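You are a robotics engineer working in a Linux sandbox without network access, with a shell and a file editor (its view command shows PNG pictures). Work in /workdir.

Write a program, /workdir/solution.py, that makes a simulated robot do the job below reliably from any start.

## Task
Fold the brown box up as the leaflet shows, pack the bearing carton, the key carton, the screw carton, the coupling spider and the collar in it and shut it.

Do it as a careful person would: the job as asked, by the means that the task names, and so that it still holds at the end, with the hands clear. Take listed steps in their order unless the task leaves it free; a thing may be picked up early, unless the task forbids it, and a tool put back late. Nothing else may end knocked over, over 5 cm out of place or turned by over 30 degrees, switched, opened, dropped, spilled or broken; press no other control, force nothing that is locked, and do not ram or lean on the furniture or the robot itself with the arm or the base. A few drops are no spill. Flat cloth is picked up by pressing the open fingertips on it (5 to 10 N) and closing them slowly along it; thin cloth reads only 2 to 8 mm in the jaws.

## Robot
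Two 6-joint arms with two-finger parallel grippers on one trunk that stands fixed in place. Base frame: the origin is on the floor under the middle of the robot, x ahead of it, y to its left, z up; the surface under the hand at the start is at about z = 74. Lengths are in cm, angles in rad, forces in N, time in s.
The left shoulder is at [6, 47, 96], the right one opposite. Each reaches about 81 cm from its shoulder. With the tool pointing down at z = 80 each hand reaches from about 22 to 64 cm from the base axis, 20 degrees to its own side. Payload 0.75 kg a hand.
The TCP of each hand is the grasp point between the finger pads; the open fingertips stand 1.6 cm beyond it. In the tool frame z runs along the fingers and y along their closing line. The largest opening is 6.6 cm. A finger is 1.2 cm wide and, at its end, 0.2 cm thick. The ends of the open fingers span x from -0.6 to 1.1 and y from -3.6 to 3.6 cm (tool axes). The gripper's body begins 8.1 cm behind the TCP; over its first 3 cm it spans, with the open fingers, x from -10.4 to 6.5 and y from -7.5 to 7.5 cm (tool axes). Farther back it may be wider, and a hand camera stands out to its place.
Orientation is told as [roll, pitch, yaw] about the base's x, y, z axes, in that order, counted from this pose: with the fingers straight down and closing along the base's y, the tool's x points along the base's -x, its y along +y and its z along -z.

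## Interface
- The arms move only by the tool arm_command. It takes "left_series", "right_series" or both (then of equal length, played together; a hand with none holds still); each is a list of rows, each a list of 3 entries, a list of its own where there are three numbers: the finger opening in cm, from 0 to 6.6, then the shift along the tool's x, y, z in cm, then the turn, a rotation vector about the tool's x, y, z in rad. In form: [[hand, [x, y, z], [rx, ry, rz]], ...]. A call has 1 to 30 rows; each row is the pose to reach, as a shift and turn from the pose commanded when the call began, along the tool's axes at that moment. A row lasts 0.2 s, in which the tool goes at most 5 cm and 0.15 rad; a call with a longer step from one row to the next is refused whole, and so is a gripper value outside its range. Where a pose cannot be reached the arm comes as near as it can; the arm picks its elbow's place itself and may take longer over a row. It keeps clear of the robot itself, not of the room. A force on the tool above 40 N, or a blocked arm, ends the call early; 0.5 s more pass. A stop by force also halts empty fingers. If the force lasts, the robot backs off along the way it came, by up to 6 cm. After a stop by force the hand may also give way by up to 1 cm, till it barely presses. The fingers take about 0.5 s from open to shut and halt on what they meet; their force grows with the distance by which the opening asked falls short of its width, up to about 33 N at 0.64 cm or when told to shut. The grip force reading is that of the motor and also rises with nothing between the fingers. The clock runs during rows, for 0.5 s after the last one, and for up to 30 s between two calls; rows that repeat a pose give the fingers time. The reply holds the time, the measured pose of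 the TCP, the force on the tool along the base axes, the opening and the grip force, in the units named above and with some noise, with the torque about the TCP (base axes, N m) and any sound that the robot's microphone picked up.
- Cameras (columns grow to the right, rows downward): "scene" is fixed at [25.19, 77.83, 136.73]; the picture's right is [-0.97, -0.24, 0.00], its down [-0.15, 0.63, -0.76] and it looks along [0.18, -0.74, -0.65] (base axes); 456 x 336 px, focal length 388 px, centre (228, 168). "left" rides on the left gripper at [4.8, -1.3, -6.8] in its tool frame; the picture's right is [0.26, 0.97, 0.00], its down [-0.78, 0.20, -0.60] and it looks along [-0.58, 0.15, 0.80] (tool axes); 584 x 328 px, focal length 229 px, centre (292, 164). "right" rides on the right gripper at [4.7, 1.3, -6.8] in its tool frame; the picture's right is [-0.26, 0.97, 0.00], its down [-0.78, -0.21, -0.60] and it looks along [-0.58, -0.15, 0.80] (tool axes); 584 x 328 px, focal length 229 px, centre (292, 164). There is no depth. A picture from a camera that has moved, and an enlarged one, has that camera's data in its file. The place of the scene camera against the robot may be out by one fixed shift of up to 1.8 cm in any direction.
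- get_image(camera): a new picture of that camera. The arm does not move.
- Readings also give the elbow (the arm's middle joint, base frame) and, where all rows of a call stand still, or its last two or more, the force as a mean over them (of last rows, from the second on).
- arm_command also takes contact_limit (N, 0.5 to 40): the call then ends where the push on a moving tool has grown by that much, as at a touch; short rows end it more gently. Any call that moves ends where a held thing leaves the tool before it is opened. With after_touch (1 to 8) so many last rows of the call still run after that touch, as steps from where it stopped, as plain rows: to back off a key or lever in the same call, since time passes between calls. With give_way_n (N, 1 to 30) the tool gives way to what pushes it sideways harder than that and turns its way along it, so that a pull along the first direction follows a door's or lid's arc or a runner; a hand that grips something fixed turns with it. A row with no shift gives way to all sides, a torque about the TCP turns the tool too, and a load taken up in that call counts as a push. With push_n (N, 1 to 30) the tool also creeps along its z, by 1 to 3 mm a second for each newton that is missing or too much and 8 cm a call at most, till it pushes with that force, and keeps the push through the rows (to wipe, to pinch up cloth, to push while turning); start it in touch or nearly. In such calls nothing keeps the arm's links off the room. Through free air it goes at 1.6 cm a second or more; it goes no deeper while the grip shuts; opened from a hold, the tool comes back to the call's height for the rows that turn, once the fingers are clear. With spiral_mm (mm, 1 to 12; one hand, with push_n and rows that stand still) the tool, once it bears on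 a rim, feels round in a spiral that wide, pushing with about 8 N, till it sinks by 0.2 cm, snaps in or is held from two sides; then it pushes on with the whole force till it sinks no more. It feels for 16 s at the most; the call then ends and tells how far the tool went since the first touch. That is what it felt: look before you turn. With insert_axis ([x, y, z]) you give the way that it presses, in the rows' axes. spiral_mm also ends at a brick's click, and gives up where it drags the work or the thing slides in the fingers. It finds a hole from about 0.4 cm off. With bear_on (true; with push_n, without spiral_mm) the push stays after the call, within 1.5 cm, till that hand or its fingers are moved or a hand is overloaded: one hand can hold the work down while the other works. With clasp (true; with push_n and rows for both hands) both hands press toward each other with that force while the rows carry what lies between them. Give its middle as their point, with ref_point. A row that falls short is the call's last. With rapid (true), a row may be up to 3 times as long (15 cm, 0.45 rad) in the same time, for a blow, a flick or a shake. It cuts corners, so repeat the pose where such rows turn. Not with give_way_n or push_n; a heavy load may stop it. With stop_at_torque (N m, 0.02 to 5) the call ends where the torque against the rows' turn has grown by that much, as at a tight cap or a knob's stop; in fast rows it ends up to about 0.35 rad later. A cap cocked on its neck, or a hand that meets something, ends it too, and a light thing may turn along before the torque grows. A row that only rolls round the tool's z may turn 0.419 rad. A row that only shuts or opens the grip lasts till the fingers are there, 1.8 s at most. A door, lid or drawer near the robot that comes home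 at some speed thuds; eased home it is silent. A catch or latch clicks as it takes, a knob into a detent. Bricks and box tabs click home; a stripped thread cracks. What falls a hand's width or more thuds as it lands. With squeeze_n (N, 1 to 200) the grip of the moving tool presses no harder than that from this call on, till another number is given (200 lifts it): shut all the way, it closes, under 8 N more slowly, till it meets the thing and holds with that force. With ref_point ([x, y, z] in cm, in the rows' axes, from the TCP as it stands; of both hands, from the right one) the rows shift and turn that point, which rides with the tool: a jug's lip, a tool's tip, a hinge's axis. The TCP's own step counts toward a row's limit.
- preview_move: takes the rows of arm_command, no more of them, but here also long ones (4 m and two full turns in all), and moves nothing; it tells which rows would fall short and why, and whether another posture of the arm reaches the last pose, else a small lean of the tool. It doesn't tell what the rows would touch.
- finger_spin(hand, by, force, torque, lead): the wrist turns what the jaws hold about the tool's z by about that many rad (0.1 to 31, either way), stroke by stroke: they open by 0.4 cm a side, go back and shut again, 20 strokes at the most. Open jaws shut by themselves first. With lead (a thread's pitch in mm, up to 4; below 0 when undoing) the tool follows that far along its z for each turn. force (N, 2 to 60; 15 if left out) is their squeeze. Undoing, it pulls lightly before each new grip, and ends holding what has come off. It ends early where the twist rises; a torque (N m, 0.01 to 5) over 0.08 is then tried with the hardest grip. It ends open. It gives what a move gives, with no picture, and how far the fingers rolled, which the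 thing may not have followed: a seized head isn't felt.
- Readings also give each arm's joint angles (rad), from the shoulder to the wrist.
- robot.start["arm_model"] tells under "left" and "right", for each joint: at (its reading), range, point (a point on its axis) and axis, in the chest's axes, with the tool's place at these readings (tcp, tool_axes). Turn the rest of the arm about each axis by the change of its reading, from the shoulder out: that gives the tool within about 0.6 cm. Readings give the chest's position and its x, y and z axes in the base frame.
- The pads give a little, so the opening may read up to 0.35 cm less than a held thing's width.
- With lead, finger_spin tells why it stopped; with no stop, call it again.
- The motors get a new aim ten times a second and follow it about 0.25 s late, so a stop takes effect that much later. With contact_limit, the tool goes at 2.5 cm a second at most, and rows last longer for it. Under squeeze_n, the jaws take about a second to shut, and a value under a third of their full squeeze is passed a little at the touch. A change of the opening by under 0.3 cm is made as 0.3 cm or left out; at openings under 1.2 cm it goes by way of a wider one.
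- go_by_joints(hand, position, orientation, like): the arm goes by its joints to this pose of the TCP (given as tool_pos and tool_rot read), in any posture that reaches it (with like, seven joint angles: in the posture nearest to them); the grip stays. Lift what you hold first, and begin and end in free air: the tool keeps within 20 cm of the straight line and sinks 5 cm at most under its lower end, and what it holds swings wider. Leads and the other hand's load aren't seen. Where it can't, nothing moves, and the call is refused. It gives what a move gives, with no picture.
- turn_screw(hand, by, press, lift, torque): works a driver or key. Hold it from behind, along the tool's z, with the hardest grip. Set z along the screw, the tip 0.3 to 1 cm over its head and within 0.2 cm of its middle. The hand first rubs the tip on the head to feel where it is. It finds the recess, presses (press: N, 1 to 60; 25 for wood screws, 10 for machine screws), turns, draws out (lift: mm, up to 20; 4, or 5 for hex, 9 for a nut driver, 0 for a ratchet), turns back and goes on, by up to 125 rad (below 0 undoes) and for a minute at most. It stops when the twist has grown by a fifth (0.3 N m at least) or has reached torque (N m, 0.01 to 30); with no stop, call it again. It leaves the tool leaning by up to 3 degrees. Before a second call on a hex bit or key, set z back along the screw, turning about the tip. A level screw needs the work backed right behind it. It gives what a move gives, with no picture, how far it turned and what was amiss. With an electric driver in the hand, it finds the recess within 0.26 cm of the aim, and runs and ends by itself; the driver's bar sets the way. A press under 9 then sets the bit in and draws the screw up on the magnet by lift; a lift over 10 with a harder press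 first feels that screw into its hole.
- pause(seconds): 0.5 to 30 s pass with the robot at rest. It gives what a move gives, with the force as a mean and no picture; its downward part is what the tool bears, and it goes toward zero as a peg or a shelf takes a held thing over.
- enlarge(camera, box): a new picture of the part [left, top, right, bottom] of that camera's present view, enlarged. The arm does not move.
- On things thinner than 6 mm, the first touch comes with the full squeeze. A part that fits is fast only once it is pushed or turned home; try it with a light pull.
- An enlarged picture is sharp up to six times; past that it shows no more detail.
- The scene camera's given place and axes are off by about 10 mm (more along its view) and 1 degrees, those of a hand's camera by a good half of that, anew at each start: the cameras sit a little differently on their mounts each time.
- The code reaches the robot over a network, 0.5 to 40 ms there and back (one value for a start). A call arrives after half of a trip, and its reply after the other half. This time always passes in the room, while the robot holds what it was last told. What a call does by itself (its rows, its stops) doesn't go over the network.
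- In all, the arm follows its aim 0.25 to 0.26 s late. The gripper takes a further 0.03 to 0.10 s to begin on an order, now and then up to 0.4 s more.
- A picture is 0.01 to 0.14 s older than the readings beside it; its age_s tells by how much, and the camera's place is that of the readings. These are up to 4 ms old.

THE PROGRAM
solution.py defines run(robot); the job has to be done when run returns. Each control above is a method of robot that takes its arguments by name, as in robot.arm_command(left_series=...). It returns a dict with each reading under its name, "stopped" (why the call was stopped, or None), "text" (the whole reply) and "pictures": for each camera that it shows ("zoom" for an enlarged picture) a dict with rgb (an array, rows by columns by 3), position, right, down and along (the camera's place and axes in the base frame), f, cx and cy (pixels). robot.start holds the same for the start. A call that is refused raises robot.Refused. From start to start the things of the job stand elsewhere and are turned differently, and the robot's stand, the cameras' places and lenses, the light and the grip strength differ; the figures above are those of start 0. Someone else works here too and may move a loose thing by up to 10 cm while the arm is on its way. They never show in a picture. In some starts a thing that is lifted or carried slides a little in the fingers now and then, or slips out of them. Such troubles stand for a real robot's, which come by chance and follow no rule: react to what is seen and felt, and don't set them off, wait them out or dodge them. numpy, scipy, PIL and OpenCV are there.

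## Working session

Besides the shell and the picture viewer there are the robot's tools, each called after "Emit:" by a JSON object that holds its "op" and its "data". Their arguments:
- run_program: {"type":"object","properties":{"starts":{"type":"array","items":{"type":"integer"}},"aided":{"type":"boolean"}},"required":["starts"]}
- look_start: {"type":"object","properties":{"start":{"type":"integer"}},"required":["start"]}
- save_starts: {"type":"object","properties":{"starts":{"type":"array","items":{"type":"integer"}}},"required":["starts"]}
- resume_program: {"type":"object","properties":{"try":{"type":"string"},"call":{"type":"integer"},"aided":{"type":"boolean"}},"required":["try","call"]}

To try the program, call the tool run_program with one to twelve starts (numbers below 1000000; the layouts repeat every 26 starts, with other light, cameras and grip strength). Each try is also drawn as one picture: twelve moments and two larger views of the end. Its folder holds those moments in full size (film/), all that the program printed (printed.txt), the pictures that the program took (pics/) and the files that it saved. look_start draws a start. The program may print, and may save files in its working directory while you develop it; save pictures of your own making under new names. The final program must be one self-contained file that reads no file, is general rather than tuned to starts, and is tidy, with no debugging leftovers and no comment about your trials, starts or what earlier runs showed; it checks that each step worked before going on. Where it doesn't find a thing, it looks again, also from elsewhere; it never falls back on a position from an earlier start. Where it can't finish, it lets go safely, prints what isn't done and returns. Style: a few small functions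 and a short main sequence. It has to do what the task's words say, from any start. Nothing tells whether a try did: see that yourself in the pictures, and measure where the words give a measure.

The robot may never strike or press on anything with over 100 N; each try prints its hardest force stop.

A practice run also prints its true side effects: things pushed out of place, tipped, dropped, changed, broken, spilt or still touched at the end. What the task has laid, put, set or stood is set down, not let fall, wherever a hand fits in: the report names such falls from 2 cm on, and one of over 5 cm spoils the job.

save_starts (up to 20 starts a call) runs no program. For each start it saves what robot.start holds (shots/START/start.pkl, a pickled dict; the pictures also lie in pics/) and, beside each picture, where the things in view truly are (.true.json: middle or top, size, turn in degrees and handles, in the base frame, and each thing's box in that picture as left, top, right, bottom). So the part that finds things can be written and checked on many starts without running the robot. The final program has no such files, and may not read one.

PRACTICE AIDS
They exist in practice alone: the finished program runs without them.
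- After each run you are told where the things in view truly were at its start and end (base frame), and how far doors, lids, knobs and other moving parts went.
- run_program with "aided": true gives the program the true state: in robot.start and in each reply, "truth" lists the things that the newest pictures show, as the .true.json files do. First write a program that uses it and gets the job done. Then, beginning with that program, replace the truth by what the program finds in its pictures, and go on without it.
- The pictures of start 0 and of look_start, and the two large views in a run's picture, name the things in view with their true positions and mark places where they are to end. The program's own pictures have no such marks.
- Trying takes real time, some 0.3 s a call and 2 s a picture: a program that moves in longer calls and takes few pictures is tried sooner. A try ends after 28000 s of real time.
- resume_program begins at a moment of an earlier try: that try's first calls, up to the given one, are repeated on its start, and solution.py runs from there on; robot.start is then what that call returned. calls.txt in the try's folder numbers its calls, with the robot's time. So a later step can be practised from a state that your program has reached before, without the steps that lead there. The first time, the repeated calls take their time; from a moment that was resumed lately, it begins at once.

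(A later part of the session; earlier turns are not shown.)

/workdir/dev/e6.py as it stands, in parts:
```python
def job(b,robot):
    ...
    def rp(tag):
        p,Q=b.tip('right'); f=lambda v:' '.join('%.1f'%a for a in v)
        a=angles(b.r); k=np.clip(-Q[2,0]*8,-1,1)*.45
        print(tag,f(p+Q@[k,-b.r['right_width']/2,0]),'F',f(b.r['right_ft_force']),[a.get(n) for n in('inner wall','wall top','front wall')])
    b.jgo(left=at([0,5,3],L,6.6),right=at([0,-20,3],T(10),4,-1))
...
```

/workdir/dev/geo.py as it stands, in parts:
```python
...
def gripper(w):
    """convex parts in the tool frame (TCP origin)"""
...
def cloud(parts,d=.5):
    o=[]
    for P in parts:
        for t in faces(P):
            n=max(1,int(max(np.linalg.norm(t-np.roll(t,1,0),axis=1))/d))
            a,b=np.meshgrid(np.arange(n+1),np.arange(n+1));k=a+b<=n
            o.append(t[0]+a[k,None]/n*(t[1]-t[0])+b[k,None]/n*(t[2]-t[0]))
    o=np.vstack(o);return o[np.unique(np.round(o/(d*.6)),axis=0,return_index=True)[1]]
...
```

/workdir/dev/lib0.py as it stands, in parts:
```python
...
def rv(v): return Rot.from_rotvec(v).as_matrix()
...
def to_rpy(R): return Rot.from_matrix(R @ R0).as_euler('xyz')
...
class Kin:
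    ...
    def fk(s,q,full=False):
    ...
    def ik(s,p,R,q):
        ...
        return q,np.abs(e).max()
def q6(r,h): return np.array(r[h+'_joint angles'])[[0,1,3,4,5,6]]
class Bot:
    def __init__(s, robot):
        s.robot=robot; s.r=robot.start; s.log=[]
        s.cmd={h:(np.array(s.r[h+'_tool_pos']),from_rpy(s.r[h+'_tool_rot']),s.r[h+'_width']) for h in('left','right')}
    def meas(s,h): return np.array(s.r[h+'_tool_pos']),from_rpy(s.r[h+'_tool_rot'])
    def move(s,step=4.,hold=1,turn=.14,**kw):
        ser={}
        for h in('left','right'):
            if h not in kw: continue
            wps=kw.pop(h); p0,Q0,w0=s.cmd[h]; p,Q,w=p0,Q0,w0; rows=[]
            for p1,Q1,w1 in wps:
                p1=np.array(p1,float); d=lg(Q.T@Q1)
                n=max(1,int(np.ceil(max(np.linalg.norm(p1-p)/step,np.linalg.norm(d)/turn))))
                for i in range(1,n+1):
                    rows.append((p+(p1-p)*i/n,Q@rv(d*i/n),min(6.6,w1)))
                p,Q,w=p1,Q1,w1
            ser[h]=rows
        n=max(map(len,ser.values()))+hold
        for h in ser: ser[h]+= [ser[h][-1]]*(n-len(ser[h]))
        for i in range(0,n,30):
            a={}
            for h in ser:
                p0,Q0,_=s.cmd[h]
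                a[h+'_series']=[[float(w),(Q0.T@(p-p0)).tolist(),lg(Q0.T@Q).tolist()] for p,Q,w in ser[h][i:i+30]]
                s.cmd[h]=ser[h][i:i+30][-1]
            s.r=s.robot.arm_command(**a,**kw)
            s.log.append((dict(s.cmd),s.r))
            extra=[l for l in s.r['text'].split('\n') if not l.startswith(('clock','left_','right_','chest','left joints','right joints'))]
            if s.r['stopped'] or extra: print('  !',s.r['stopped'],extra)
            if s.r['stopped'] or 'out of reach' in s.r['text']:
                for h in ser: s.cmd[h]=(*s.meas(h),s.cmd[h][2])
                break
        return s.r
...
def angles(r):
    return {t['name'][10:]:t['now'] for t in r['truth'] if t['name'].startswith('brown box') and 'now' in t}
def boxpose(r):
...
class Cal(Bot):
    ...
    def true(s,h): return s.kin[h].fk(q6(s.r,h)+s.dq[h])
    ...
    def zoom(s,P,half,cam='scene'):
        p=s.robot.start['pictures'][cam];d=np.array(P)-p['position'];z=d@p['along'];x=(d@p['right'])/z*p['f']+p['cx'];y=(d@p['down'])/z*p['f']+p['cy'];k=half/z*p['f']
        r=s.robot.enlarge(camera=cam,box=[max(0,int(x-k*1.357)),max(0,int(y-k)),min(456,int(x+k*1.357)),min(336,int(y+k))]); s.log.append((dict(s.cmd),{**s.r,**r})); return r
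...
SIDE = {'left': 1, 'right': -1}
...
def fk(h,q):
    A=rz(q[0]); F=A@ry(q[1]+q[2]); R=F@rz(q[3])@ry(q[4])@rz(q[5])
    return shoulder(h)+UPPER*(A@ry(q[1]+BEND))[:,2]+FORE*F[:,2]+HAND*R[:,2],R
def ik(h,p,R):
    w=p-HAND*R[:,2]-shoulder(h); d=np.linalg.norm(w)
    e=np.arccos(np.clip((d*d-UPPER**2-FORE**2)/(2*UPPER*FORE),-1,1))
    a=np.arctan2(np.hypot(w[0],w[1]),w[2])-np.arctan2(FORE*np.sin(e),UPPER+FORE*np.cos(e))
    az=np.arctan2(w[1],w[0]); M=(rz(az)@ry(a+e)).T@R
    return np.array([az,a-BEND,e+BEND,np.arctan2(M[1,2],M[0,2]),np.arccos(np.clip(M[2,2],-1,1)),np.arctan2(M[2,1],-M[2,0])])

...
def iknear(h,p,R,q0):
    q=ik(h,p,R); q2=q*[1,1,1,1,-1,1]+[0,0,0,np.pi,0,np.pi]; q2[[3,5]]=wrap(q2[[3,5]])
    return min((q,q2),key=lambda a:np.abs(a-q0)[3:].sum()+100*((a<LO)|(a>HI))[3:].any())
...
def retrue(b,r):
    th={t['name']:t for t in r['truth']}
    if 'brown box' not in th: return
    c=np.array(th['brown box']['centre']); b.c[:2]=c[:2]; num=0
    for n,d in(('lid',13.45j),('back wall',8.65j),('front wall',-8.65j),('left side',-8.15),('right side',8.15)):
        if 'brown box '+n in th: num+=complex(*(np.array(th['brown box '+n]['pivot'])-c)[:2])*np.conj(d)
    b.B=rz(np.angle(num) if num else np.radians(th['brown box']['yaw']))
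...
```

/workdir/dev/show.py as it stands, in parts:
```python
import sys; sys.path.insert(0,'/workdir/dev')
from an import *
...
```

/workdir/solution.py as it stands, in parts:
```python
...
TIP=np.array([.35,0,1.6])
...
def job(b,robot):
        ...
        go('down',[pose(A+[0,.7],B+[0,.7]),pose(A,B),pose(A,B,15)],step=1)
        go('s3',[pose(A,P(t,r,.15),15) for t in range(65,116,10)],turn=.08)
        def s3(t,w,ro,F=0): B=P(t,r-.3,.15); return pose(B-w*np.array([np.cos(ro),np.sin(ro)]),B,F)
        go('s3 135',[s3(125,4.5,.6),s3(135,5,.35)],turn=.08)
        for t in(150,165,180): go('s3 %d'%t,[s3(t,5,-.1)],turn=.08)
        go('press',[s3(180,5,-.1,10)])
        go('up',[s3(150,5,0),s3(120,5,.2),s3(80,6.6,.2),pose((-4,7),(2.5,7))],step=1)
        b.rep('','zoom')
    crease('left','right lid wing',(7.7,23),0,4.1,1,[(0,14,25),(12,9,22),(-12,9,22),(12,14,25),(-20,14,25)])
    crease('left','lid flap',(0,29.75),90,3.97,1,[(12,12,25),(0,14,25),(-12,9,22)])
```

View /workdir/view/a.png

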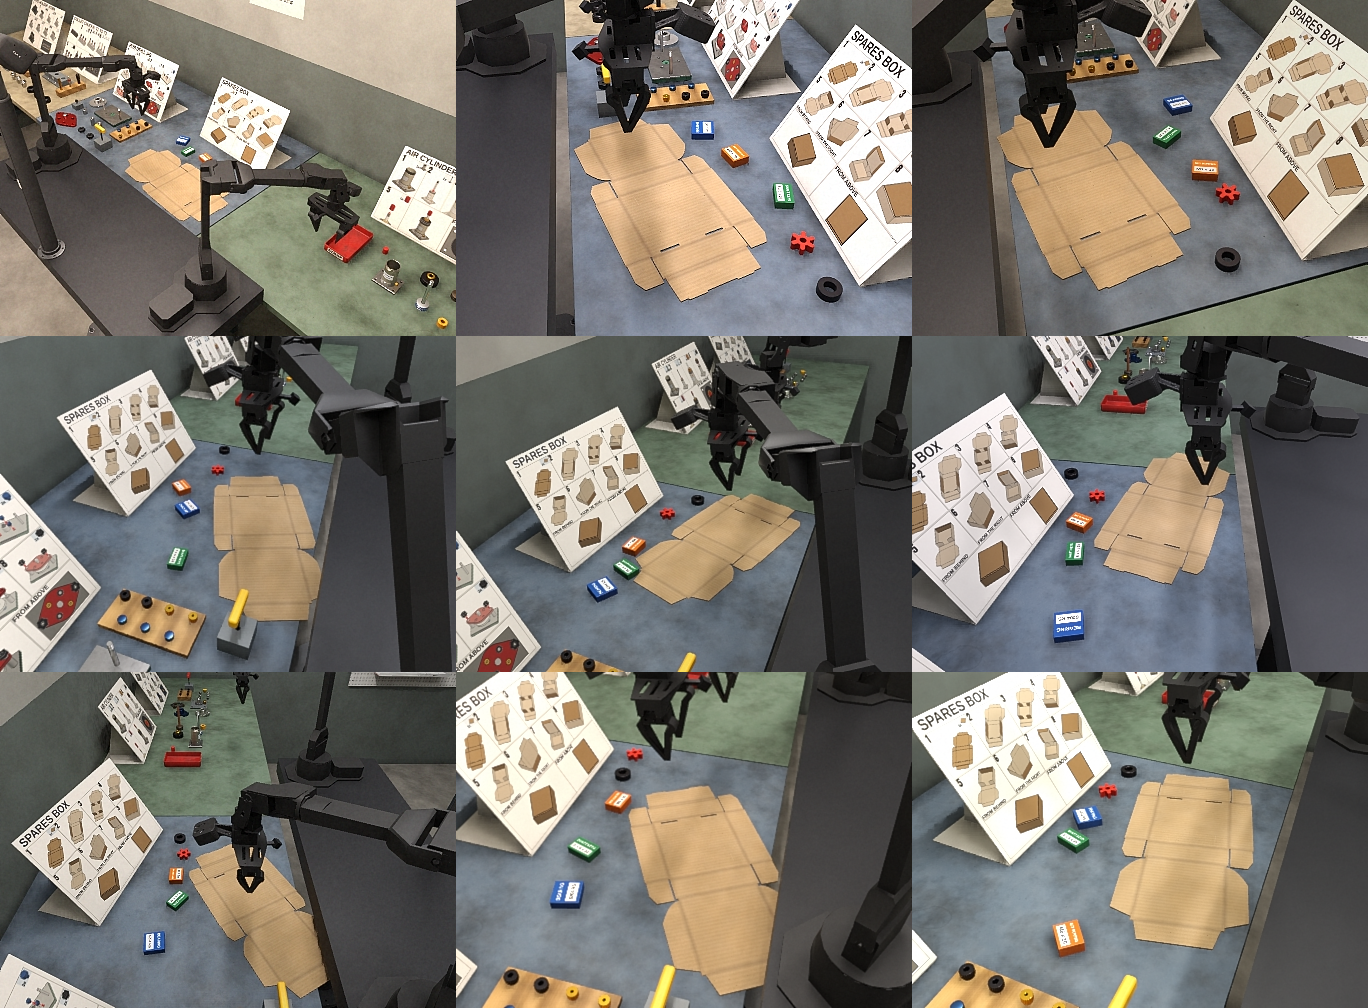

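```bash
mkdir -p /workdir/src; cd /workdir; cat > src/10_arms.py <<'E'
"""Folds a roll-end mailer from its flat blank, packs five parts in it and shuts it.

Lengths are in cm and forces in N. Joint angles are in rad; folds and leans are in degrees.
"""
from collections import namedtuple

import cv2
import numpy as np
from scipy import ndimage
from scipy.optimize import least_squares
from scipy.spatial import cKDTree
from scipy.spatial.transform import Rotation

TABLE = 74.0
OPEN = 6.6
UP = np.array([0.0, 0.0, 1.0])
NO_PUSH = np.zeros(3)


class Failed(Exception):
    """A step did not work."""


class Blocked(Failed):
    """A move was stopped or cannot be reached."""


def sin(degrees):
    return np.sin(np.radians(degrees))


def cos(degrees):
    return np.cos(np.radians(degrees))


def bearing(vector):
    return np.degrees(np.arctan2(vector[1], vector[0]))


def unit(vector):
    return np.asarray(vector, float) / np.linalg.norm(vector)


def turn(vector):
    return cv2.Rodrigues(np.asarray(vector, float))[0]


def turn_vector(matrix):
    return Rotation.from_matrix(matrix).as_rotvec()


def about_y(angle):
    return turn([0, angle, 0])


def about_z(angle):
    return turn([0, 0, angle])


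# ---------------------------------------------------------------------------------------- arms

UPPER_ARM, ELBOW_BEND, FOREARM, HAND = 30.585, 0.196, 30.0, 19.97
FINGERTIP = np.array([0.35, 0.0, 1.6])
JOINT_MIN = np.array([-3.05, -1.81, 0.27, -2.95, 0.1, -3.0])
JOINT_MAX = np.array([3.05, 1.19, 3.1, 2.95, 2.1, 3.0])
JOINT_SAG = np.array([0, 9, -2, 0, 3, 0]) / 1000
JOINT_FRICTION = np.array([3, 12, 8, 6, 2, 7]) / 1250
JOINT_STIFFNESS = np.array([130, 200, 210, 45, 100, 30]) * 100.0

# The point between the fingertips, the tool's axes, the opening and the force to exert.
Pose = namedtuple('Pose', 'tip axes width push', defaults=[NO_PUSH])


def shifted(pose, shift):
    return Pose(pose.tip + shift, pose.axes, pose.width)


class Arm:
    """Kinematics of one arm, its calibration and what it was last told."""

    def __init__(self, name, reading):
        self.name = name
        self.side = 1 if name == 'left' else -1
        self.shoulder = np.array([6.0, 47.0 * self.side, 96.0])
        self.offsets = np.zeros(6)
        self.mount = np.zeros(6)
        self.read(reading)
        self.take_stock()

    def read(self, reading):
        signs = np.array([-self.side, 1, 1, -self.side, 1, -self.side])
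        self.encoders = np.delete(reading[self.name + '_joint angles'], 2) * signs
        self.width = reading[self.name + '_width']
        self.grip = reading[self.name + '_finger_force']
        self.force = np.array(reading[self.name + '_ft_force'])
        self.torque = np.array(reading[self.name + '_wrist_torque'])
        axes = Rotation.from_euler('xyz', reading[self.name + '_tool_rot']).as_matrix()
        self.reported = np.array(reading[self.name + '_tool_pos']), axes * [-1, 1, -1]

    def take_stock(self):
        """Goes on from the measured pose, as the robot does at the start and after a stop."""
        self.told = self.reported
        self.aim = self.pose()
        self.slack = np.zeros(6)

    def chain(self, q):
        """The TCP, the tool's axes, and a point and an axis for each joint."""
        waist = about_z(q[0])
        fore = waist @ about_y(q[1] + q[2])
        rolled = fore @ about_z(q[3])
        axes = rolled @ about_y(q[4]) @ about_z(q[5])
        elbow = self.shoulder + UPPER_ARM * (waist @ about_y(q[1] + ELBOW_BEND))[:, 2]
        wrist = elbow + FOREARM * fore[:, 2]
        points = np.array([self.shoulder, self.shoulder, elbow, wrist, wrist, wrist])
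        lines = np.array([UP, waist[:, 1], waist[:, 1], fore[:, 2], rolled[:, 1], axes[:, 2]])
        return wrist + HAND * axes[:, 2], axes, points, lines

    def pose_at(self, q, width):
        tcp, axes = self.chain(q)[:2]
        return Pose(tcp + axes @ FINGERTIP, axes, width)

    def pose(self):
        return self.pose_at(self.encoders + self.offsets, self.width)

    def joints(self, pose):
        wrist = pose.tip - pose.axes @ (FINGERTIP + HAND * UP) - self.shoulder
        span = (wrist @ wrist - UPPER_ARM ** 2 - FOREARM ** 2) / (2 * UPPER_ARM * FOREARM)
        elbow = np.arccos(np.clip(span, -1, 1))
        lift = (np.arctan2(np.hypot(*wrist[:2]), wrist[2])
                - np.arctan2(FOREARM * np.sin(elbow), UPPER_ARM + FOREARM * np.cos(elbow)))
        waist = np.arctan2(wrist[1], wrist[0])
        rest = (about_z(waist) @ about_y(lift + elbow)).T @ pose.axes
        return np.array([waist, lift - ELBOW_BEND, elbow + ELBOW_BEND,
                         np.arctan2(rest[1, 2], rest[0, 2]), np.arccos(np.clip(rest[2, 2], -1, 1)),
                         np.arctan2(rest[2, 1], -rest[2, 0])])

    def reaches(self, pose, margin=0.0):
        q = self.joints(pose) - self.offsets
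        bent = q[2] + self.offsets[2] > JOINT_MIN[2]
        return bent and (q > JOINT_MIN + margin).all() and (q < JOINT_MAX - margin).all()

    def straight(self, poses, step, swing):
        """Small steps along straight lines through the poses."""
        steps, a = [], self.aim
        for b in poses:
            twist = turn_vector(a.axes.T @ b.axes)
            count = int(max(np.linalg.norm(b.tip - a.tip) / step, np.linalg.norm(twist) / swing)) + 1
            for t in np.arange(1, count + 1) / count:
                steps.append(Pose(a.tip + t * (b.tip - a.tip), a.axes @ turn(t * twist),
                                  a.width + t * (b.width - a.width), a.push + t * (b.push - a.push)))
            a = b
        return steps

    def by_joints(self, pose):
        """Small steps to the pose along a straight line of the joint angles."""
        a, b = self.joints(self.aim), self.joints(pose)
        count = int(max(np.abs(b - a).max() / 0.1, np.linalg.norm(pose.tip - self.aim.tip) / 3)) + 1
        return [self.pose_at(a + t * (b - a), pose.width) for t in np.arange(1, count + 1) / count]

    def orders(self, steps):
        """What to tell the robot for these steps, allowing for offsets, friction and give."""
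        orders, (tcp, axes), before = [], self.told, self.joints(self.aim)
        for pose in steps:
            q = self.joints(pose)
            self.slack = np.clip(self.slack + (q - before) / 0.004, -1, 1)
            points, lines = self.chain(q)[2:]
            give = np.cross(lines, pose.tip - points) @ pose.push / JOINT_STIFFNESS
            goal = self.chain(q - self.offsets - JOINT_SAG + JOINT_FRICTION * self.slack + give)
            shift, twist = goal[0] - tcp, turn_vector(axes.T @ goal[1])
            count = int(max(np.linalg.norm(shift) / 4.9, np.linalg.norm(twist) / 0.148)) + 1
            orders += [(tcp + t * shift, axes @ turn(t * twist), float(np.clip(pose.width, 0, OPEN)))
                       for t in np.arange(1, count + 1) / count]
            tcp, axes, before, self.aim = goal[0], goal[1], q, pose
        return orders

    def rows(self, orders):
        tcp, axes = self.told
        self.told = orders[-1][:2]
        return [[width, (axes.T @ (p - tcp)).tolist(), turn_vector(axes.T @ r).tolist()]
                for p, r, width in orders]


class Rig:
    """Both arms, moved by poses of their fingertips."""

    def __init__(self, robot):
        self.robot = robot
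        self.arms = [Arm(name, robot.start) for name in ('left', 'right')]
        self.heard = ''

    def take(self, reading):
        for arm in self.arms:
            arm.read(reading)
        self.heard += reading['text']

    def play(self, paths, wait=1, **options):
        self.heard = ''
        orders = {arm: arm.orders(steps) for arm, steps in paths.items()}
        count = max(map(len, orders.values())) + wait
        for series in orders.values():
            series += series[-1:] * (count - len(series))
        for first in range(0, count, 30):
            rows = {arm.name + '_series': arm.rows(series[first:first + 30])
                    for arm, series in orders.items()}
            reply = self.robot.arm_command(**rows, **options)
            self.take(reply)
            if reply['stopped'] or 'out of reach' in reply['text']:
                for arm in paths:
                    arm.take_stock()
                raise Blocked(reply['stopped'] or 'a pose was out of reach')

    def move(self, arm, *poses, step=2.0, swing=0.08, **options):
        """Takes one hand through the poses along straight lines."""
        steps = arm.straight(poses, step, swing)
        if not all(map(arm.reaches, poses)):
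            raise Blocked(f'the {arm.name} hand cannot reach that far')
        self.play({arm: steps}, **options)

    def travel(self, goals):
        """Takes the hands through free air."""
        if not all(arm.reaches(pose) for arm, pose in goals.items()):
            raise Blocked('a hand cannot reach that far')
        self.play({arm: arm.by_joints(pose) for arm, pose in goals.items()})

    def rise(self, arm, height):
        """Lifts the fingertips to at least this height above the table."""
        missing = TABLE + height - arm.aim.tip[2]
        if missing > 0.5:
            self.move(arm, shifted(arm.aim, missing * UP), step=3.0)

    def hover(self, arm, pose, height=9.0):
        """Brings the hand over a pose, at this height above the table."""
        self.rise(arm, height)
        self.travel({arm: shifted(pose, (TABLE + height - pose.tip[2]) * UP)})

E
cat > src/20_box.py <<'E'

# ----------------------------------------------------------------------------------------- box

CARD = 0.3
Panel = namedtuple('Panel', 'parent pivot axis outline')


def both_halves(half):
    return half + [(-u, v) for u, v in half[::-1]]


def cutting_plan():
    """The flat blank. u runs away from the robot, v from the floor's middle toward the lid."""
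    plan = {
        'floor': Panel(None, (0, 0), (0, 0), both_halves([(8.18, -8.65), (8.18, 8.65)])),
        'front wall': Panel('floor', (0, -8.65), (-1, 0), both_halves([(8.3, -13.46), (8.3, -8.65)])),
        'wall top': Panel('front wall', (0, -13.46), (-1, 0),
                          both_halves([(7.93, -14.12), (7.93, -13.46)])),
        'inner wall': Panel('wall top', (0, -14.12), (-1, 0), both_halves(
            [(2.72, -18.5), (2.95, -18.8), (6.0, -18.8), (6.27, -18.5), (7.56, -18.5), (7.93, -14.12)])),
        'back wall': Panel('floor', (0, 8.65), (1, 0), both_halves([(8.18, 8.65), (8.18, 13.45)])),
        'lid': Panel('back wall', (0, 13.45), (1, 0), both_halves([(7.82, 13.45), (7.82, 29.75)])),
        'flap': Panel('lid', (0, 29.75), (1, 0), both_halves([(7.3, 29.75), (6.1, 33.72)])),
    }
    paired = {
        'side': ('floor', (8.15, 0), (0, -1), [(8.15, -8.32), (13, -8.32), (13, 8.32), (8.15, 8.32)]),
        'front ear': ('{} side', (0, -8.32), (-1, 0),
                      [(8.54, -8.32), (8.54, -14.13), (11.8, -14.13), (12.8, -12.13), (12.8, -8.32)]),
        'back ear': ('{} side', (0, 8.32), (1, 0),
                     [(12.8, 8.32), (12.8, 11.88), (11.8, 13.85), (8.55, 13.85), (8.55, 8.32)]),
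        'wing': ('lid', (7.7, 0), (0, -1), [(7.7, 14.08), (8.6, 14.3), (9.25, 14.7), (10.18, 15.66),
                                            (10.97, 16.9), (11.8, 18.47), (11.8, 27.55), (7.7, 29.1)]),
    }
    for where, s in (('far', 1), ('near', -1)):
        for name, (parent, pivot, axis, outline) in paired.items():
            plan[f'{where} {name}'] = Panel(parent.format(where), (s * pivot[0], pivot[1]),
                                            (axis[0], s * axis[1]), [(s * u, v) for u, v in outline[::s]])
    return plan


PANELS = cutting_plan()


class Box:
    """Where the box lies and how far each panel is folded.

    The lid may point to either side; v is mirrored with it, so one plan serves for both.
    """

    def __init__(self, place, lid_side):
        self.place = np.array(place, float)
        self.lid_side = lid_side
        self.folds = dict.fromkeys(PANELS, 0.0)

    @property
    def axes(self):
        return about_z(np.radians(self.place[2])) * [1, self.lid_side, 1]

    def to_base(self, points):
        return np.asarray(points, float) @ self.axes.T + [*self.place[:2], TABLE]

    def from_base(self, points):
        return (points - self.to_base([0, 0, 0])) @ self.axes

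    def pose(self, tip, fingers, camera, width, push=NO_PUSH):
        """A pose given in the box's axes: where the fingers point, and the camera's side."""
        z = self.axes @ unit(fingers)
        y = unit(np.cross(z, self.axes @ camera))
        return Pose(self.to_base(tip), np.c_[np.cross(y, z), y, z], width, self.axes @ push)

E
cat > src/40_crease.py <<'E'

# ------------------------------------------------------------------------------------ creasing

PRESS = 22.0


def bear_on_both(rig, arm, pose_for):
    """Rocks the pressing hand until its load passes from the first fingertip to the second.

    pose_for(lift) has the first fingertip raised by that much; the lift found is returned.
    """
    lift = -0.24
    rocking = unit(turn_vector(pose_for(0.5).axes @ pose_for(0).axes.T))
    rig.move(arm, shifted(pose_for(lift), UP), shifted(pose_for(lift), 0), pose_for(lift))
    while arm.torque @ rocking > 0.15 and lift < 0.4:
        lift += 0.05
        rig.move(arm, pose_for(lift))
    return lift


class Crease:
    """Folds one panel with one hand: one finger pins the card down, the other works the panel.

    Points are (outward from the hinge, up from the table).
    """

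    def __init__(self, rig, box, arm, name, hinge, outward, length, camera):
        self.rig, self.box, self.arm, self.name, self.length = rig, box, arm, name, length
        self.hinge, self.outward, self.camera = (np.array([*v, 0.0]) for v in (hinge, outward, camera))

    def outside(self, fold, radius):
        """A point on the panel's outer face."""
        return (radius * np.array([cos(fold), sin(fold)])
                + CARD / 2 * np.array([sin(fold), 1 - cos(fold)]))

    def pose(self, inset, roll, width, press=PRESS, told=None):
        """The pinning fingertip stands inset from the hinge and the hand is rolled over it."""
        across = cos(roll) * self.outward + sin(roll) * UP
        square = sin(roll) * self.outward - cos(roll) * UP
        fingers = cos(CORNER) * square - sin(CORNER) * self.camera
        camera = cos(CORNER) * self.camera + sin(CORNER) * square
        tip = self.hinge - inset * self.outward + CARD * UP + width / 2 * across - 0.45 * camera
        return self.box.pose(tip, fingers, camera, width if told is None else told, -press * UP)

    def touching(self, inset, fold, radius, **how):
        """The pose that has the working fingertip on the panel."""
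        span = self.outside(fold, radius) - [-inset, CARD]
        return self.pose(inset, bearing(span), np.linalg.norm(span), **how)

    def let_go(self, inset, roll):
        self.rig.move(self.arm, self.pose(inset, roll, OPEN, 12), self.pose(inset, 5, OPEN, 12),
                      shifted(self.pose(inset, 5, OPEN), 1.9 * UP), squeeze_n=200)

    def pick_up(self):
        """Pinches the edge of the flat panel and rolls it off the table."""
        inset = OPEN - self.length - 0.55

        def standing(lift, width=OPEN, told=None):
            return self.pose(inset, bearing([OPEN, lift - CARD]), width, told=told)

        self.rig.hover(self.arm, standing(0))
        lift = bear_on_both(self.rig, self.arm, standing)
        self.rig.move(self.arm, standing(lift, inset + self.length, 3.8), squeeze_n=12, wait=4)
        self.rig.move(self.arm, *[self.touching(inset, fold, self.length, told=3.8)
                                  for fold in range(4, 62, 4)], swing=0.06)
        self.let_go(inset, 35)

    def roll_up(self, most):
        """Takes the raised edge on the finger's face and rolls it on, over the top if it gets there."""
        fold = self.box.folds[self.name]
        edge = self.outside(fold, self.length)
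        inset, depth = min(OPEN - edge[0] - 0.45, self.length + 0.4), edge[1] - CARD
        poses, roll = [], 0.0
        while roll < 45 and fold - roll < 86:
            fold += 5
            span = self.outside(fold, self.length) - [-inset, CARD]
            if roll < 20 or (roll < 34 and inset < 3.5) or fold - roll < 55:
                roll = bearing(span) - np.degrees(np.arcsin(min(1, depth / np.linalg.norm(span))))
            width = span @ [cos(roll), sin(roll)]
            poses.append(self.pose(inset, roll, width - 0.15, told=width - 0.6))
        if fold - roll > 55:
            radius = inset * sin(roll) + 0.2
            clear = 180 if inset > self.length else 90 + roll + np.degrees(
                np.arcsin(inset * cos(roll) / self.length))
            poses += [self.touching(inset, f, radius) for f in np.linspace(roll + 95, min(most, clear), 8)]
        start = self.pose(inset, 1, OPEN)
        self.rig.hover(self.arm, start)
        self.rig.move(self.arm, shifted(start, UP), shifted(start, 0), start)
        self.rig.move(self.arm, poses[0], poses[0], *poses, swing=0.06, squeeze_n=12, wait=2)
        self.let_go(inset, min(roll, 30))


CORNER = 10.0

E
cat > dev/h.py <<'E'

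# ================= dev harness =================
import sys, pickle, base64, traceback, time, inspect
np.set_printoptions(precision=2, suppress=True, linewidth=200)
def F(v,n=1): return ' '.join(f'%.{n}f'%a for a in v)
SHORT={'front wall':'fw','wall top':'wt','inner wall':'iw','back wall':'bw','lid':'lid','flap':'flap','far side':'fs','near side':'ns','far front ear':'ffe','near front ear':'nfe','far back ear':'fbe','near back ear':'nbe','far wing':'fwg','near wing':'nwg'}
class Spy:
    def __init__(s,robot):
        s.r=robot; s.start=robot.start; s.n=0; s.true={}; s.place=None; s.side=1; s.things={}; s.shown={}; s.fresh=set(); s.verbose=True; s.rig=None; s.log=[]; s.tilt=0
        s.scene=robot.start.get('pictures',{}).get('scene'); s.note(robot.start)
    def note(s,r):
        th={t['name']:t for t in r.get('truth',[])}; s.things.update(th); s.fresh=set()
        if 'brown box' in th:
            b=th['brown box']; c=np.array(b['centre']); num=0; s.tilt=b['tilt']
            for n,d in(('back wall',8.65j),('front wall',-8.65j),('left side',-8.15),('right side',8.15)):
                if 'brown box '+n in th: num+=complex(*(np.array(th['brown box '+n]['pivot'])-c)[:2])*np.conj(d)
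            y=np.degrees(np.angle(num)) if num else b['yaw']; s.side=1 if abs(y)<90 else -1
            s.place=np.array([c[0],c[1],(y+90)%180-90]); s.fresh.add('floor')
        for k,t in th.items():
            if k.startswith('brown box ') and 'now' in t:
                k=k[10:].replace('lid wing','wing').replace('lid flap','flap').replace('right','far' if s.side>0 else 'near').replace('left','near' if s.side>0 else 'far'); s.true[k]=t['now']; s.fresh.add(k)
    def news(s):
        o=[f'{SHORT[k]}={v:.0f}' for k,v in s.true.items() if abs(v-s.shown.get(k,0))>1.9]
        s.shown.update({k:v for k,v in s.true.items() if abs(v-s.shown.get(k,0))>1.9})
        if s.place is not None and np.abs((s.place-s.shown.get('place',0))*[1,1,.3]).max()>.25: s.shown['place']=s.place; o.append('@'+F(s.place))
        if s.tilt>1: o.append(f'tilt{s.tilt}')
        return ' '.join(o)
    def __getattr__(s,name):
        def call(**k):
            r=getattr(s.r,name)(**k); s.n+=1; s.note(r)
            if name=='arm_command':
                st=[f for f in inspect.stack(0)[1:] if f.function not in('play','move','travel')][0]; o=[]
                for a in s.rig.arms:
                    a.read(r)
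                    if a.name+'_series' in k: o.append(f"{a.name[0]} e[{F(a.pose().tip-a.aim.tip)}] F[{F(a.force,0)}] w{a.width:.2f} g{a.grip:.0f}")
                extra=[l[:150] for l in r['text'].split('\n') if not l.startswith(('clock','left_','right_','chest','left joints','right joints','stops so far'))]
                s.log.append((s.n,st.function,[tuple(a.pose()) for a in s.rig.arms],dict(s.true),s.place,s.side))
                if s.verbose and (st.function not in('hover','rise','bear_on_both') or extra): print(s.n,st.function,*o,s.news(),*extra)
            return r
        return call
    def zoom(s,P,half=16):
        p=s.scene;d=np.array(P)-p['position'];z=d@p['along'];x=(d@p['right'])/z*p['f']+p['cx'];y=(d@p['down'])/z*p['f']+p['cy'];k=half/z*p['f']
        return s.enlarge(camera='scene',box=[max(0,int(x-k*1.357)),max(0,int(y-k)),min(456,int(x+k*1.357)),min(336,int(y+k))])
def checkpoint(rig,box,tag,**more):
    s=rig.robot; print('CHECKPOINT',tag,s.n)
    if not MOCK: pickle.dump(dict(n=s.n,arms=[{k:(tuple(v) if k=='aim' else v) for k,v in a.__dict__.items()} for a in rig.arms],box=box.__dict__,more=more,spy={k:s.__dict__[k] for k in('true','place','side','shown','things')},scene={k:v for k,v in s.scene.items() if k!='rgb'}),open(f'cp_{tag}.pkl','wb'))
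def run(robot):
    global MOCK
    MOCK=robot.__class__.__name__=='Mock'; out=sys.stdout
    if not MOCK: sys.stdout=open('out.txt','w',buffering=1)
    spy=Spy(robot); box=None; st=RESUME and pickle.loads(base64.b64decode(RESUME))
    if st:
        rig=Rig.__new__(Rig); rig.robot=spy; rig.arms=[Arm.__new__(Arm) for _ in 'lr']; rig.heard=''
        for a,d in zip(rig.arms,st['arms']): a.__dict__.update(d); a.aim=Pose(*a.aim)
        box=Box([0,0,0],1); box.__dict__.update(st['box']); spy.__dict__.update(st['spy']); spy.n=st['n']; spy.scene=st['scene']; spy.more=st['more']
        if MOCK: robot.put(rig.arms)
    else: rig=Rig(spy)
    spy.rig=rig; spy.verbose=not MOCK
    if MOCK: robot.spy=spy
    try: trial(rig,box,spy)
    except Exception: print(traceback.format_exc()[-900:])
    finally:
        sys.stdout=out
        if not MOCK: pickle.dump(spy.log,open('log.pkl','wb'))
E
cat > dev/mk.py <<'E'
"""mk.py experiment [run-prefix checkpoint]"""
import sys,glob,base64,pickle
src=''.join(open(f).read() for f in sorted(glob.glob('/workdir/src/*.py')))
if len(sys.argv)>1:
    res=None
    if len(sys.argv)>3:
        f=sorted(glob.glob(f'/workdir/runs/{sys.argv[2]}*/cp_{sys.argv[3]}.pkl'))[-1]; res=base64.b64encode(open(f,'rb').read()); print('resume',f.split('/')[-2],'call',pickle.load(open(f,'rb'))['n'])
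    src+=open('/workdir/dev/h.py').read()+f'RESUME={res!r}\n'+open(f'/workdir/dev/{sys.argv[1]}.py').read()
open('/workdir/solution.py','w').write(src.rstrip('\n')+'\n')
E
cat > dev/mock.py <<'E'
"""kinematic dry run of solution.py"""
import sys,pickle,runpy,inspect; sys.path.insert(0,'/workdir/dev')
from lib0 import *
from geo import gripper,cloud,cKDTree
CL={w:cloud(gripper(w),1.) for w in range(8)}
class Mock:
    def __init__(s,n):
        s.start=pickle.load(open(f'/workdir/shots/{n}/start.pkl','rb'));s.start['truth']=[];s.q={h:joints(s.start,h) for h in SIDE};s.w={h:6.6 for h in SIDE}
    def put(s,arms):
        for a in arms: s.q[a.name]=ik(a.name,*a.told)
    def state(s):
        r=dict(s.start);r['text']='clock'
        for h in SIDE:
            p,R=fk(h,s.q[h]);g=-SIDE[h];r[h+'_tool_pos']=p;r[h+'_tool_rot']=to_rpy(R);r[h+'_joint angles']=np.insert(s.q[h]*[g,1,1,g,1,g],2,0);r[h+'_width']=s.w[h]
        return r
    def arm_command(s,**k):
        P={h:fk(h,s.q[h]) for h in SIDE};worst=[99,99,9,99];dq={a.name:a.offsets for a in s.spy.rig.arms}
        for i in range(len(k.get('left_series') or k['right_series'])):
            C={}
            for h in SIDE:
                if h+'_series' in k:
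                    w,d,a=k[h+'_series'][i];s.q[h]=iknear(h,P[h][0]+P[h][1]@d,P[h][1]@rv(a),s.q[h]);s.w[h]=w;worst[2]=min(worst[2],s.q[h][4])
                p,R=fk(h,s.q[h]+dq[h]);c=CL[int(round(s.w[h]))];C[h]=c@R.T+p
                worst[0]=min(worst[0],np.maximum(C[h][:,0]-18,C[h][:,2]-83.3).min());worst[3]=min(worst[3],C[h][c[:,2]<-7,2].min()-74)
            worst[1]=min(worst[1],cKDTree(C['left']).query(C['right'][::2],distance_upper_bound=5)[0].min())
        if worst[0]<1.2 or worst[1]<2 or worst[2]<.15 or worst[3]<1.5: print('call',s.spy.n+1,[f.function for f in inspect.stack(0)[2:7] if f.function not in('play','move','travel')][:2],'platform %.1f hands %.1f q5 %.2f body z %.1f'%tuple(worst))
        return s.state()
    def get_image(s,**k): return s.state()
    enlarge=pause=get_image
runpy.run_path('/workdir/solution.py')['run'](Mock(int(sys.argv[1])))
E
cat > dev/t0.py <<'E'
DQ17={'left':[2.68,0.68,-1.18,-6.29,0.96,-2.56],'right':[-0.54,1.23,-2.01,-0.66,3.41,1.63]}
def tlook(rig,box,cam=None):
    s=rig.robot
    if cam: s.get_image(camera=cam)
    if not MOCK: box.place=s.place.copy(); box.folds.update(s.true)
def start17(rig):
    for a in rig.arms: a.offsets=np.radians(DQ17[a.name])*[-a.side,1,1,-a.side,1,-a.side]; a.take_stock()
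    return Box([34.8,2,2.45],1)
def pressing(box,v,lean,camera,lift,force,u=0):
    roll=bearing([OPEN,lift]); z=np.array([sin(roll),sin(lean),-cos(lean)]); p=box.pose([u,v,CARD],z,[0,camera,0],OPEN,-force*UP)
    return p._replace(tip=p.tip+.45*np.sign(p.axes[2,0])*p.axes[:,0])
def drag(rig,box,arm,goal,v,lean,cam):
    rig.hover(arm,pressing(box,v,lean,cam,0,12)); lift=bear_on_both(rig,arm,lambda l:pressing(box,v,lean,cam,l,15))
    to=Box(goal,box.lid_side); rig.move(arm,pressing(box,v,lean,cam,lift,5),pressing(to,v,lean,cam,lift,5),step=1.,swing=.04); box.place=to.place
    rig.rise(arm,9)
def park(rig,box,arm):
    s=arm.side*box.lid_side; rig.rise(arm,9); rig.travel({arm:box.pose([0,30 if s>0 else -16,20],[0,0,-1],[0,s,0],OPEN)})
E
cat dev/t0.py > dev/t1.py; cat >> dev/t1.py <<'E'
def trial(rig,box,spy):
    box=start17(rig); back,front=rig.arms
    park(rig,box,back)
    drag(rig,box,front,[35.5,-10,0],-4,12,-1); tlook(rig,box,'right')
    def fold(arm,name,hinge,out,L,cam,least,most=180):
        c=Crease(rig,box,arm,name,hinge,out,L,cam); print(name)
        for i in range(5):
            rig.hover(arm,c.pose(1,0,OPEN)); tlook(rig,box,arm.name if i==0 else None); f=box.folds[name]
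            if f>=least: break
            c.pick_up() if f<6 else c.roll_up(most)
            box.folds[name]=28 if f<6 else 72 if f<60 else 95
    fold(front,'inner wall',(0,-14.12),(0,-1),4.38,(-1,0),12)
    fold(front,'far side',(8.15,-1),(1,0),4.85,(0,-1),85,165)
    fold(front,'near side',(-8.15,-1),(-1,0),4.85,(0,-1),85,165)
    park(rig,box,front); checkpoint(rig,box,'sides')
    fold(back,'flap',(0,29.75),(0,1),3.97,(-1,0),90)
    fold(back,'far wing',(7.7,22),(1,0),4.1,(0,1),90)
    fold(back,'near wing',(-7.7,22),(-1,0),4.1,(0,1),90)
    park(rig,box,back); checkpoint(rig,box,'wings'); spy.get_image(camera='left'); spy.get_image(camera='right')
E
python dev/mk.py t1; python dev/mock.py 17
```

```text
inner wall
far side
call 21 ['pick_up', 'fold'] platform 7.0 hands 99.0 q5 0.30 body z 0.2
call 27 ['roll_up', 'fold'] platform 6.1 hands 99.0 q5 0.30 body z -0.1
near side
call 40 ['bear_on_both', 'pick_up'] platform -2.0 hands 99.0 q5 0.38 body z 5.7
call 41 ['pick_up', 'fold'] platform -1.5 hands 99.0 q5 0.39 body z 5.8
call 42 ['pick_up', 'fold'] platform -0.9 hands 99.0 q5 0.43 body z 0.8
call 43 ['let_go', 'pick_up'] platform 0.7 hands 99.0 q5 0.55 body z 2.6
call 47 ['roll_up', 'fold'] platform -0.3 hands 99.0 q5 0.48 body z 5.9
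call 48 ['roll_up', 'fold'] platform 0.7 hands 99.0 q5 0.54 body z 0.4
call 49 ['let_go', 'roll_up'] platform 0.8 hands 99.0 q5 0.56 body z 2.2
CHECKPOINT sides 58
flap
call 70 ['roll_up', 'fold'] platform 8.9 hands 99.0 q5 0.59 body z 0.9
far wing
call 92 ['roll_up', 'fold'] platform 6.6 hands 99.0 q5 0.32 body z 0.9
near wing
call 106 ['bear_on_both', 'pick_up'] platform -0.9 hands 99.0 q5 0.42 body z 5.7
call 107 ['pick_up', 'fold'] platform -0.4 hands 99.0 q5 0.43 body z 5.8
call 108 ['pick_up', 'fold'] platform 0.1 hands 99.0 q5 0.47 body z 2.2
call 113 ['roll_up', 'fold'] platform 0.7 hands 99.0 q5 0.52 body z 5.9
call 114 ['roll_up', 'fold'] platform 1.7 hands 99.0 q5 0.57 body z 1.2
CHECKPOINT wings 125
```

```bash
cd /workdir; python - <<'E'
s=open('dev/mock.py').read()
i=s.index("    def arm_command"); j=s.index("    def get_image")
s=s[:i]+"""    def arm_command(s,**k):
        for h in SIDE:
            if h+'_series' in k:
                P=fk(h,s.q[h]);w,d,a=k[h+'_series'][-1];s.q[h]=iknear(h,P[0]+P[1]@d,P[1]@rv(a),s.q[h]);s.w[h]=w
        return s.state()
"""+s[j:s.index("runpy.run_path")]+"""g=runpy.run_path('/workdir/solution.py');play=g['Rig'].play
def check(rig,paths,**k):
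    worst=[99,99,9,99,0]
    for i in range(max(map(len,paths.values()))):
        C=[]
        for a in rig.arms:
            p=paths[a][min(i,len(paths[a])-1)] if a in paths else a.aim;c=CL[int(round(max(0,p.width)))];C.append((c-TIP)@p.axes.T+p.tip)
            if a in paths:
                worst[0]=min(worst[0],np.maximum(C[-1][:,0]-18,C[-1][:,2]-83.3).min());worst[3]=min(worst[3],C[-1][c[:,2]<-7,2].min()-74);q=a.joints(p)-a.offsets;worst[2]=min(worst[2],q[4]);worst[4]=max(worst[4],q[1])
        worst[1]=min(worst[1],cKDTree(C[0]).query(C[1][::2],distance_upper_bound=5)[0].min())
    if worst[0]<1.2 or worst[1]<2 or worst[2]<.22 or worst[3]<1.2 or worst[4]>1.12: print('call',rig.robot.n+1,[f.function for f in inspect.stack(0)[1:6] if f.function not in('play','move','travel')][:2],'platform %.1f hands %.1f q5 %.2f body z %.1f q2 %.2f'%tuple(worst))
    return play(rig,paths,**k)
g['Rig'].play=check
g['run'](Mock(int(sys.argv[1])))
"""
open('dev/mock.py','w').write(s)
E
python dev/mock.py 17
```

```text
inner wall
far side
near side
call 40 ['bear_on_both', 'pick_up'] platform -0.6 hands 99.0 q5 0.38 body z 7.5 q2 0.48
call 41 ['pick_up', 'fold'] platform -0.6 hands 99.0 q5 0.39 body z 7.5 q2 0.48
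call 42 ['pick_up', 'fold'] platform -0.1 hands 99.0 q5 0.43 body z 3.1 q2 0.84
call 47 ['roll_up', 'fold'] platform 0.5 hands 99.0 q5 0.48 body z 8.0 q2 0.49
CHECKPOINT sides 58
flap
far wing
near wing
call 106 ['bear_on_both', 'pick_up'] platform 0.2 hands 99.0 q5 0.42 body z 7.5 q2 0.48
call 107 ['pick_up', 'fold'] platform 0.4 hands 99.0 q5 0.42 body z 7.5 q2 0.48
call 108 ['pick_up', 'fold'] platform 0.8 hands 99.0 q5 0.46 body z 4.5 q2 0.78
CHECKPOINT wings 125
```

```bash
cd /workdir; sed -i 's/drag(rig,box,front,\[35.5,-10,0\],-4,12,-1); tlook(rig,box,.right.)/drag(rig,box,front,[34,-10,0],-4,12,-1); tlook(rig,box,"right")/; s/^    fold(front,.near side.*/    drag(rig,box,front,[38,-10,0],-2,10,-1); tlook(rig,box)\n&/' dev/t1.py; python dev/mk.py t1; python dev/mock.py 17
```

```text
inner wall
far side
near side
CHECKPOINT sides 62
flap
far wing
near wing
CHECKPOINT wings 129
```

Emit:
{"op": "run_program", "data": {"starts": [17], "aided": true}}

```text
start 17: the program ran to its end; ended at 142 s after 77 calls; force stops 0; side effects: none; picture: runs/023_start17/film.png
truly, at the start (base frame, cm): brown box middle [34.8, 2.0, 74.1], turned 2.0 degrees; bearing carton middle [59.6, 17.3, 74.9], turned -93.0 degrees; brown box inside top [34.8, 2.2, 74.3], turned 2.0 degrees; key carton middle [54.4, 9.2, 74.9], turned -106.0 degrees; screw carton middle [57.0, -0.6, 75.0], turned 59.0 degrees; coupling spider middle [59.1, -12.1, 74.8], turned 162.0 degrees; collar middle [57.5, -25.2, 74.8], turned -1.0 degrees; brown box inner wall middle [35.5, -14.5, 74.1], turned to 0.0 degrees (shut 90.0, open 0.0); brown box wall top middle [35.4, -11.8, 74.1], turned to -0.0 degrees (shut 90.0, open 0.0); brown box front wall middle [35.2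, -9.0, 74.1], turned to -0.0 degrees (shut 90.0, open 0.0); brown box left front ear middle [24.7, -9.7, 74.1], turned to -0.0 degrees (shut 90.0, open 0.0); brown box lid middle [33.8, 23.6, 74.1], turned to 0.0 degrees (shut 90.0, open 0.0); brown box back wall middle [34.3, 13.1, 74.1], turned to -0.0 degrees (shut 90.0, open 0.0); brown box right front ear middle [45.8, -8.7, 74.1], turned to -0.0 degrees (shut 90.0, open 0.0); brown box right lid wing middle [43.4, 24.4, 74.1], turned to 0.0 degrees (shut 90.0, open 0.0); brown box right back ear middle [44.8, 13.5, 74.1], turned to 0.0 degrees (shut 90.0, open 0.0)
truly, at the end (base frame, cm): brown box middle [34.4, -6.9, 74.2], turned 0.0 degrees; bearing carton middle [59.6, 17.3, 74.9], turned -93.0 degrees; brown box inside top [34.4, -6.7, 74.3], turned 0.0 degrees; key carton middle [54.4, 9.2, 74.9], turned -106.0 degrees; screw carton middle [57.0, -0.6, 75.0], turned 59.0 degrees; coupling spider middle [59.1, -12.1, 74.8], turned 162.0 degrees; collar middle [57.5, -25.2, 74.8], turned -1.0 degrees; brown box left side middle [23.9, -6.9, 74.2], turned to 0.2 degrees (shut 90.0, open 0.0); brown box left front ear middle [23.9, -18.2, 74.2], turned to 0.3 degrees (shut 90.0, open 0.0); brown box left back ear middle [23.8, 4.1, 74.2], turned to 0.4 degrees (shut 90.0, open 0.0); brown box front wall middle [34.5, -18.0, 74.2], turned to 0.3 degrees (shut 90.0, open 0.0); yellow hex key middle [30.5, 41.5, 80.0], turned -90.0 degrees; brown box back wall middle [34.4, 4.2, 74.2], turned to -0.0 degrees (shut 90.0, open 0.0); brown box wall top middle [34.5, -20.7, 74.2], turned to 0.5 degrees (shut 90.0, open 0.0); brown box inner wall middle [34.5, -23.3, 75.0], turned to 18.7 degrees (shut 90.0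, open 0.0); brown box right side middle [43.1, -6.9, 76.5], turned to 76.9 degrees (shut 90.0, open 0.0)
truly, parts that move: brown box inner wall turns from 90 (shut) to 0 (open) degrees: 0 at the start, 0 to 47.3 on the way, 18.7 at the end; brown box wall top turns from 90 (shut) to 0 (open) degrees: -0 at the start, -0 to 6 on the way, 0.5 at the end; brown box front wall turns from 90 (shut) to 0 (open) degrees: -0 at the start, -0.2 to 0.7 on the way, 0.3 at the end; brown box left front ear turns from 90 (shut) to 0 (open) degrees: -0 at the start, -0 to 0.3 on the way, 0.3 at the end; brown box lid turns from 90 (shut) to 0 (open) degrees: 0 at the start, 0 to 0 on the way, 0 at the end; brown box back wall turns from 90 (shut) to 0 (open) degrees: -0 at the start, -0 to 0.7 on the way, -0 at the end; brown box right front ear turns from 90 (shut) to 0 (open) degrees: -0 at the start, -7.8 to -0 on the way, -0.8 at the end; brown box right lid wing turns from 90 (shut) to 0 (open) degrees: 0 at the start, 0 to 0 on the way, 0 at the end
```

```bash
cd /workdir; cat $(ls -d runs/* | tail -1)/out.txt
```

```text
1 park l e[-0.1 -0.3 0.2] F[5 -2 0] w6.61 g0 @34.8 2.0 2.0
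9 drag r e[-0.3 0.1 -0.1] F[4 5 -2] w6.61 g0 @34.6 -3.8 0.3
inner wall
22 pick_up r e[-0.4 -0.1 -0.3] F[-4 -4 22] w6.13 g12 
23 pick_up r e[-0.6 -0.7 -0.5] F[-6 -9 25] w4.90 g9 iw=47 wt=6
24 let_go r e[-0.1 0.1 0.2] F[2 3 -4] w6.61 g0 iw=19 wt=1 @34.7 -3.0 0.9
far side
36 pick_up r e[-0.1 0.1 -0.4] F[4 5 18] w5.94 g13 
37 pick_up r e[-0.2 -0.3 -1.0] F[3 5 18] w3.50 g0 fs=13 @34.4 -3.3 -0.2
38 let_go r e[-0.1 -0.1 -0.4] F[0 -1 -2] w6.61 g0 @34.0 -3.5 -0.5
42 roll_up r e[-0.2 -0.1 -0.4] F[2 0 27] w6.55 g0 
43 roll_up r e[0.5 -0.5 -0.4] F[5 3 22] w4.79 g5 fs=66 @33.6 -3.6 -1.4
44 let_go r e[0.0 -0.2 -0.2] F[-0 -0 -3] w6.58 g0 fs=31 @33.1 -3.9 -1.0
48 roll_up r e[-0.2 -0.2 -0.4] F[-0 -2 26] w6.52 g0 
49 roll_up r e[0.5 -0.4 -0.1] F[4 4 22] w1.15 g0 fs=134
50 roll_up r e[0.4 -0.4 -0.3] F[5 3 21] w0.98 g4 ffe=-8 fbe=-8 fs=138
51 let_go r e[-0.1 -0.1 -0.3] F[2 1 -3] w6.55 g0 ffe=-1 fbe=-0 fs=77 @32.5 -4.1 -1.5
55 roll_up r e[-0.2 -0.4 -0.4] F[-1 -2 26] w6.50 g0 
56 roll_up r e[0.3 -0.4 -0.3] F[-2 -3 24] w5.10 g9 fs=93
57 let_go r e[-0.1 -0.3 -0.3] F[2 1 -3] w6.61 g0 fs=77 @32.2 -4.1 -1.4
61 roll_up r e[-0.3 -0.3 -0.4] F[1 0 25] w6.58 g0 
62 roll_up r e[0.2 -0.5 -0.4] F[-1 -3 22] w5.04 g9 fs=93
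63 let_go r e[-0.1 -0.3 -0.2] F[1 2 -3] w6.55 g0 fs=77 @31.9 -4.2 -1.7
72 drag r e[-0.4 0.1 -0.1] F[2 2 -0] w6.55 g0 @34.5 -6.8 0.3
near side
77 bear_on_both r e[0.3 -0.1 4.2] F[1 -1 2] w6.55 g0  right hand out of reach, approached as far as the arm can: row 3 (row 3: the arm would meet the robot's body; short by 0.9 cm and 0.0 rad)
x,spy)
         ~~~~~^^^^^^^^^^^^^
  File "solution.py", line 496, in trial
    fold(front,'near side',(-8.15,-1),(-1,0),4.85,(0,-1),85,165)
    ~~~~^^^^^^^^^^^^^^^^^^^^^^^^^^^^^^^^^^^^^^^^^^^^^^^^^^^^^^^^
  File "solution.py", line 491, in fold
    c.pick_up() if f<6 else c.roll_up(most)
    ~~~~~~~~~^^
  File "solution.py", line 367, in pick_up
    lift = bear_on_both(self.rig, self.arm, standing)
  File "solution.py", line 319, in bear_on_both
    rig.move(arm, shifted(pose_for(lift), UP), shifted(pose_for(lift), 0), pose_for(lift))
    ~~~~~~~~^^^^^^^^^^^^^^^^^^^^^^^^^^^^^^^^^^^^^^^^^^^^^^^^^^^^^^^^^^^^^^^^^^^^^^^^^^^^^^
  File "solution.py", line 217, in move
    self.play({arm: steps}, **options)
    ~~~~~~~~~^^^^^^^^^^^^^^^^^^^^^^^^^
  File "solution.py", line 210, in play
    raise Blocked(reply['stopped'] or 'a pose was out of reach')
<run_path>.Blocked: a pose was out of reach
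```

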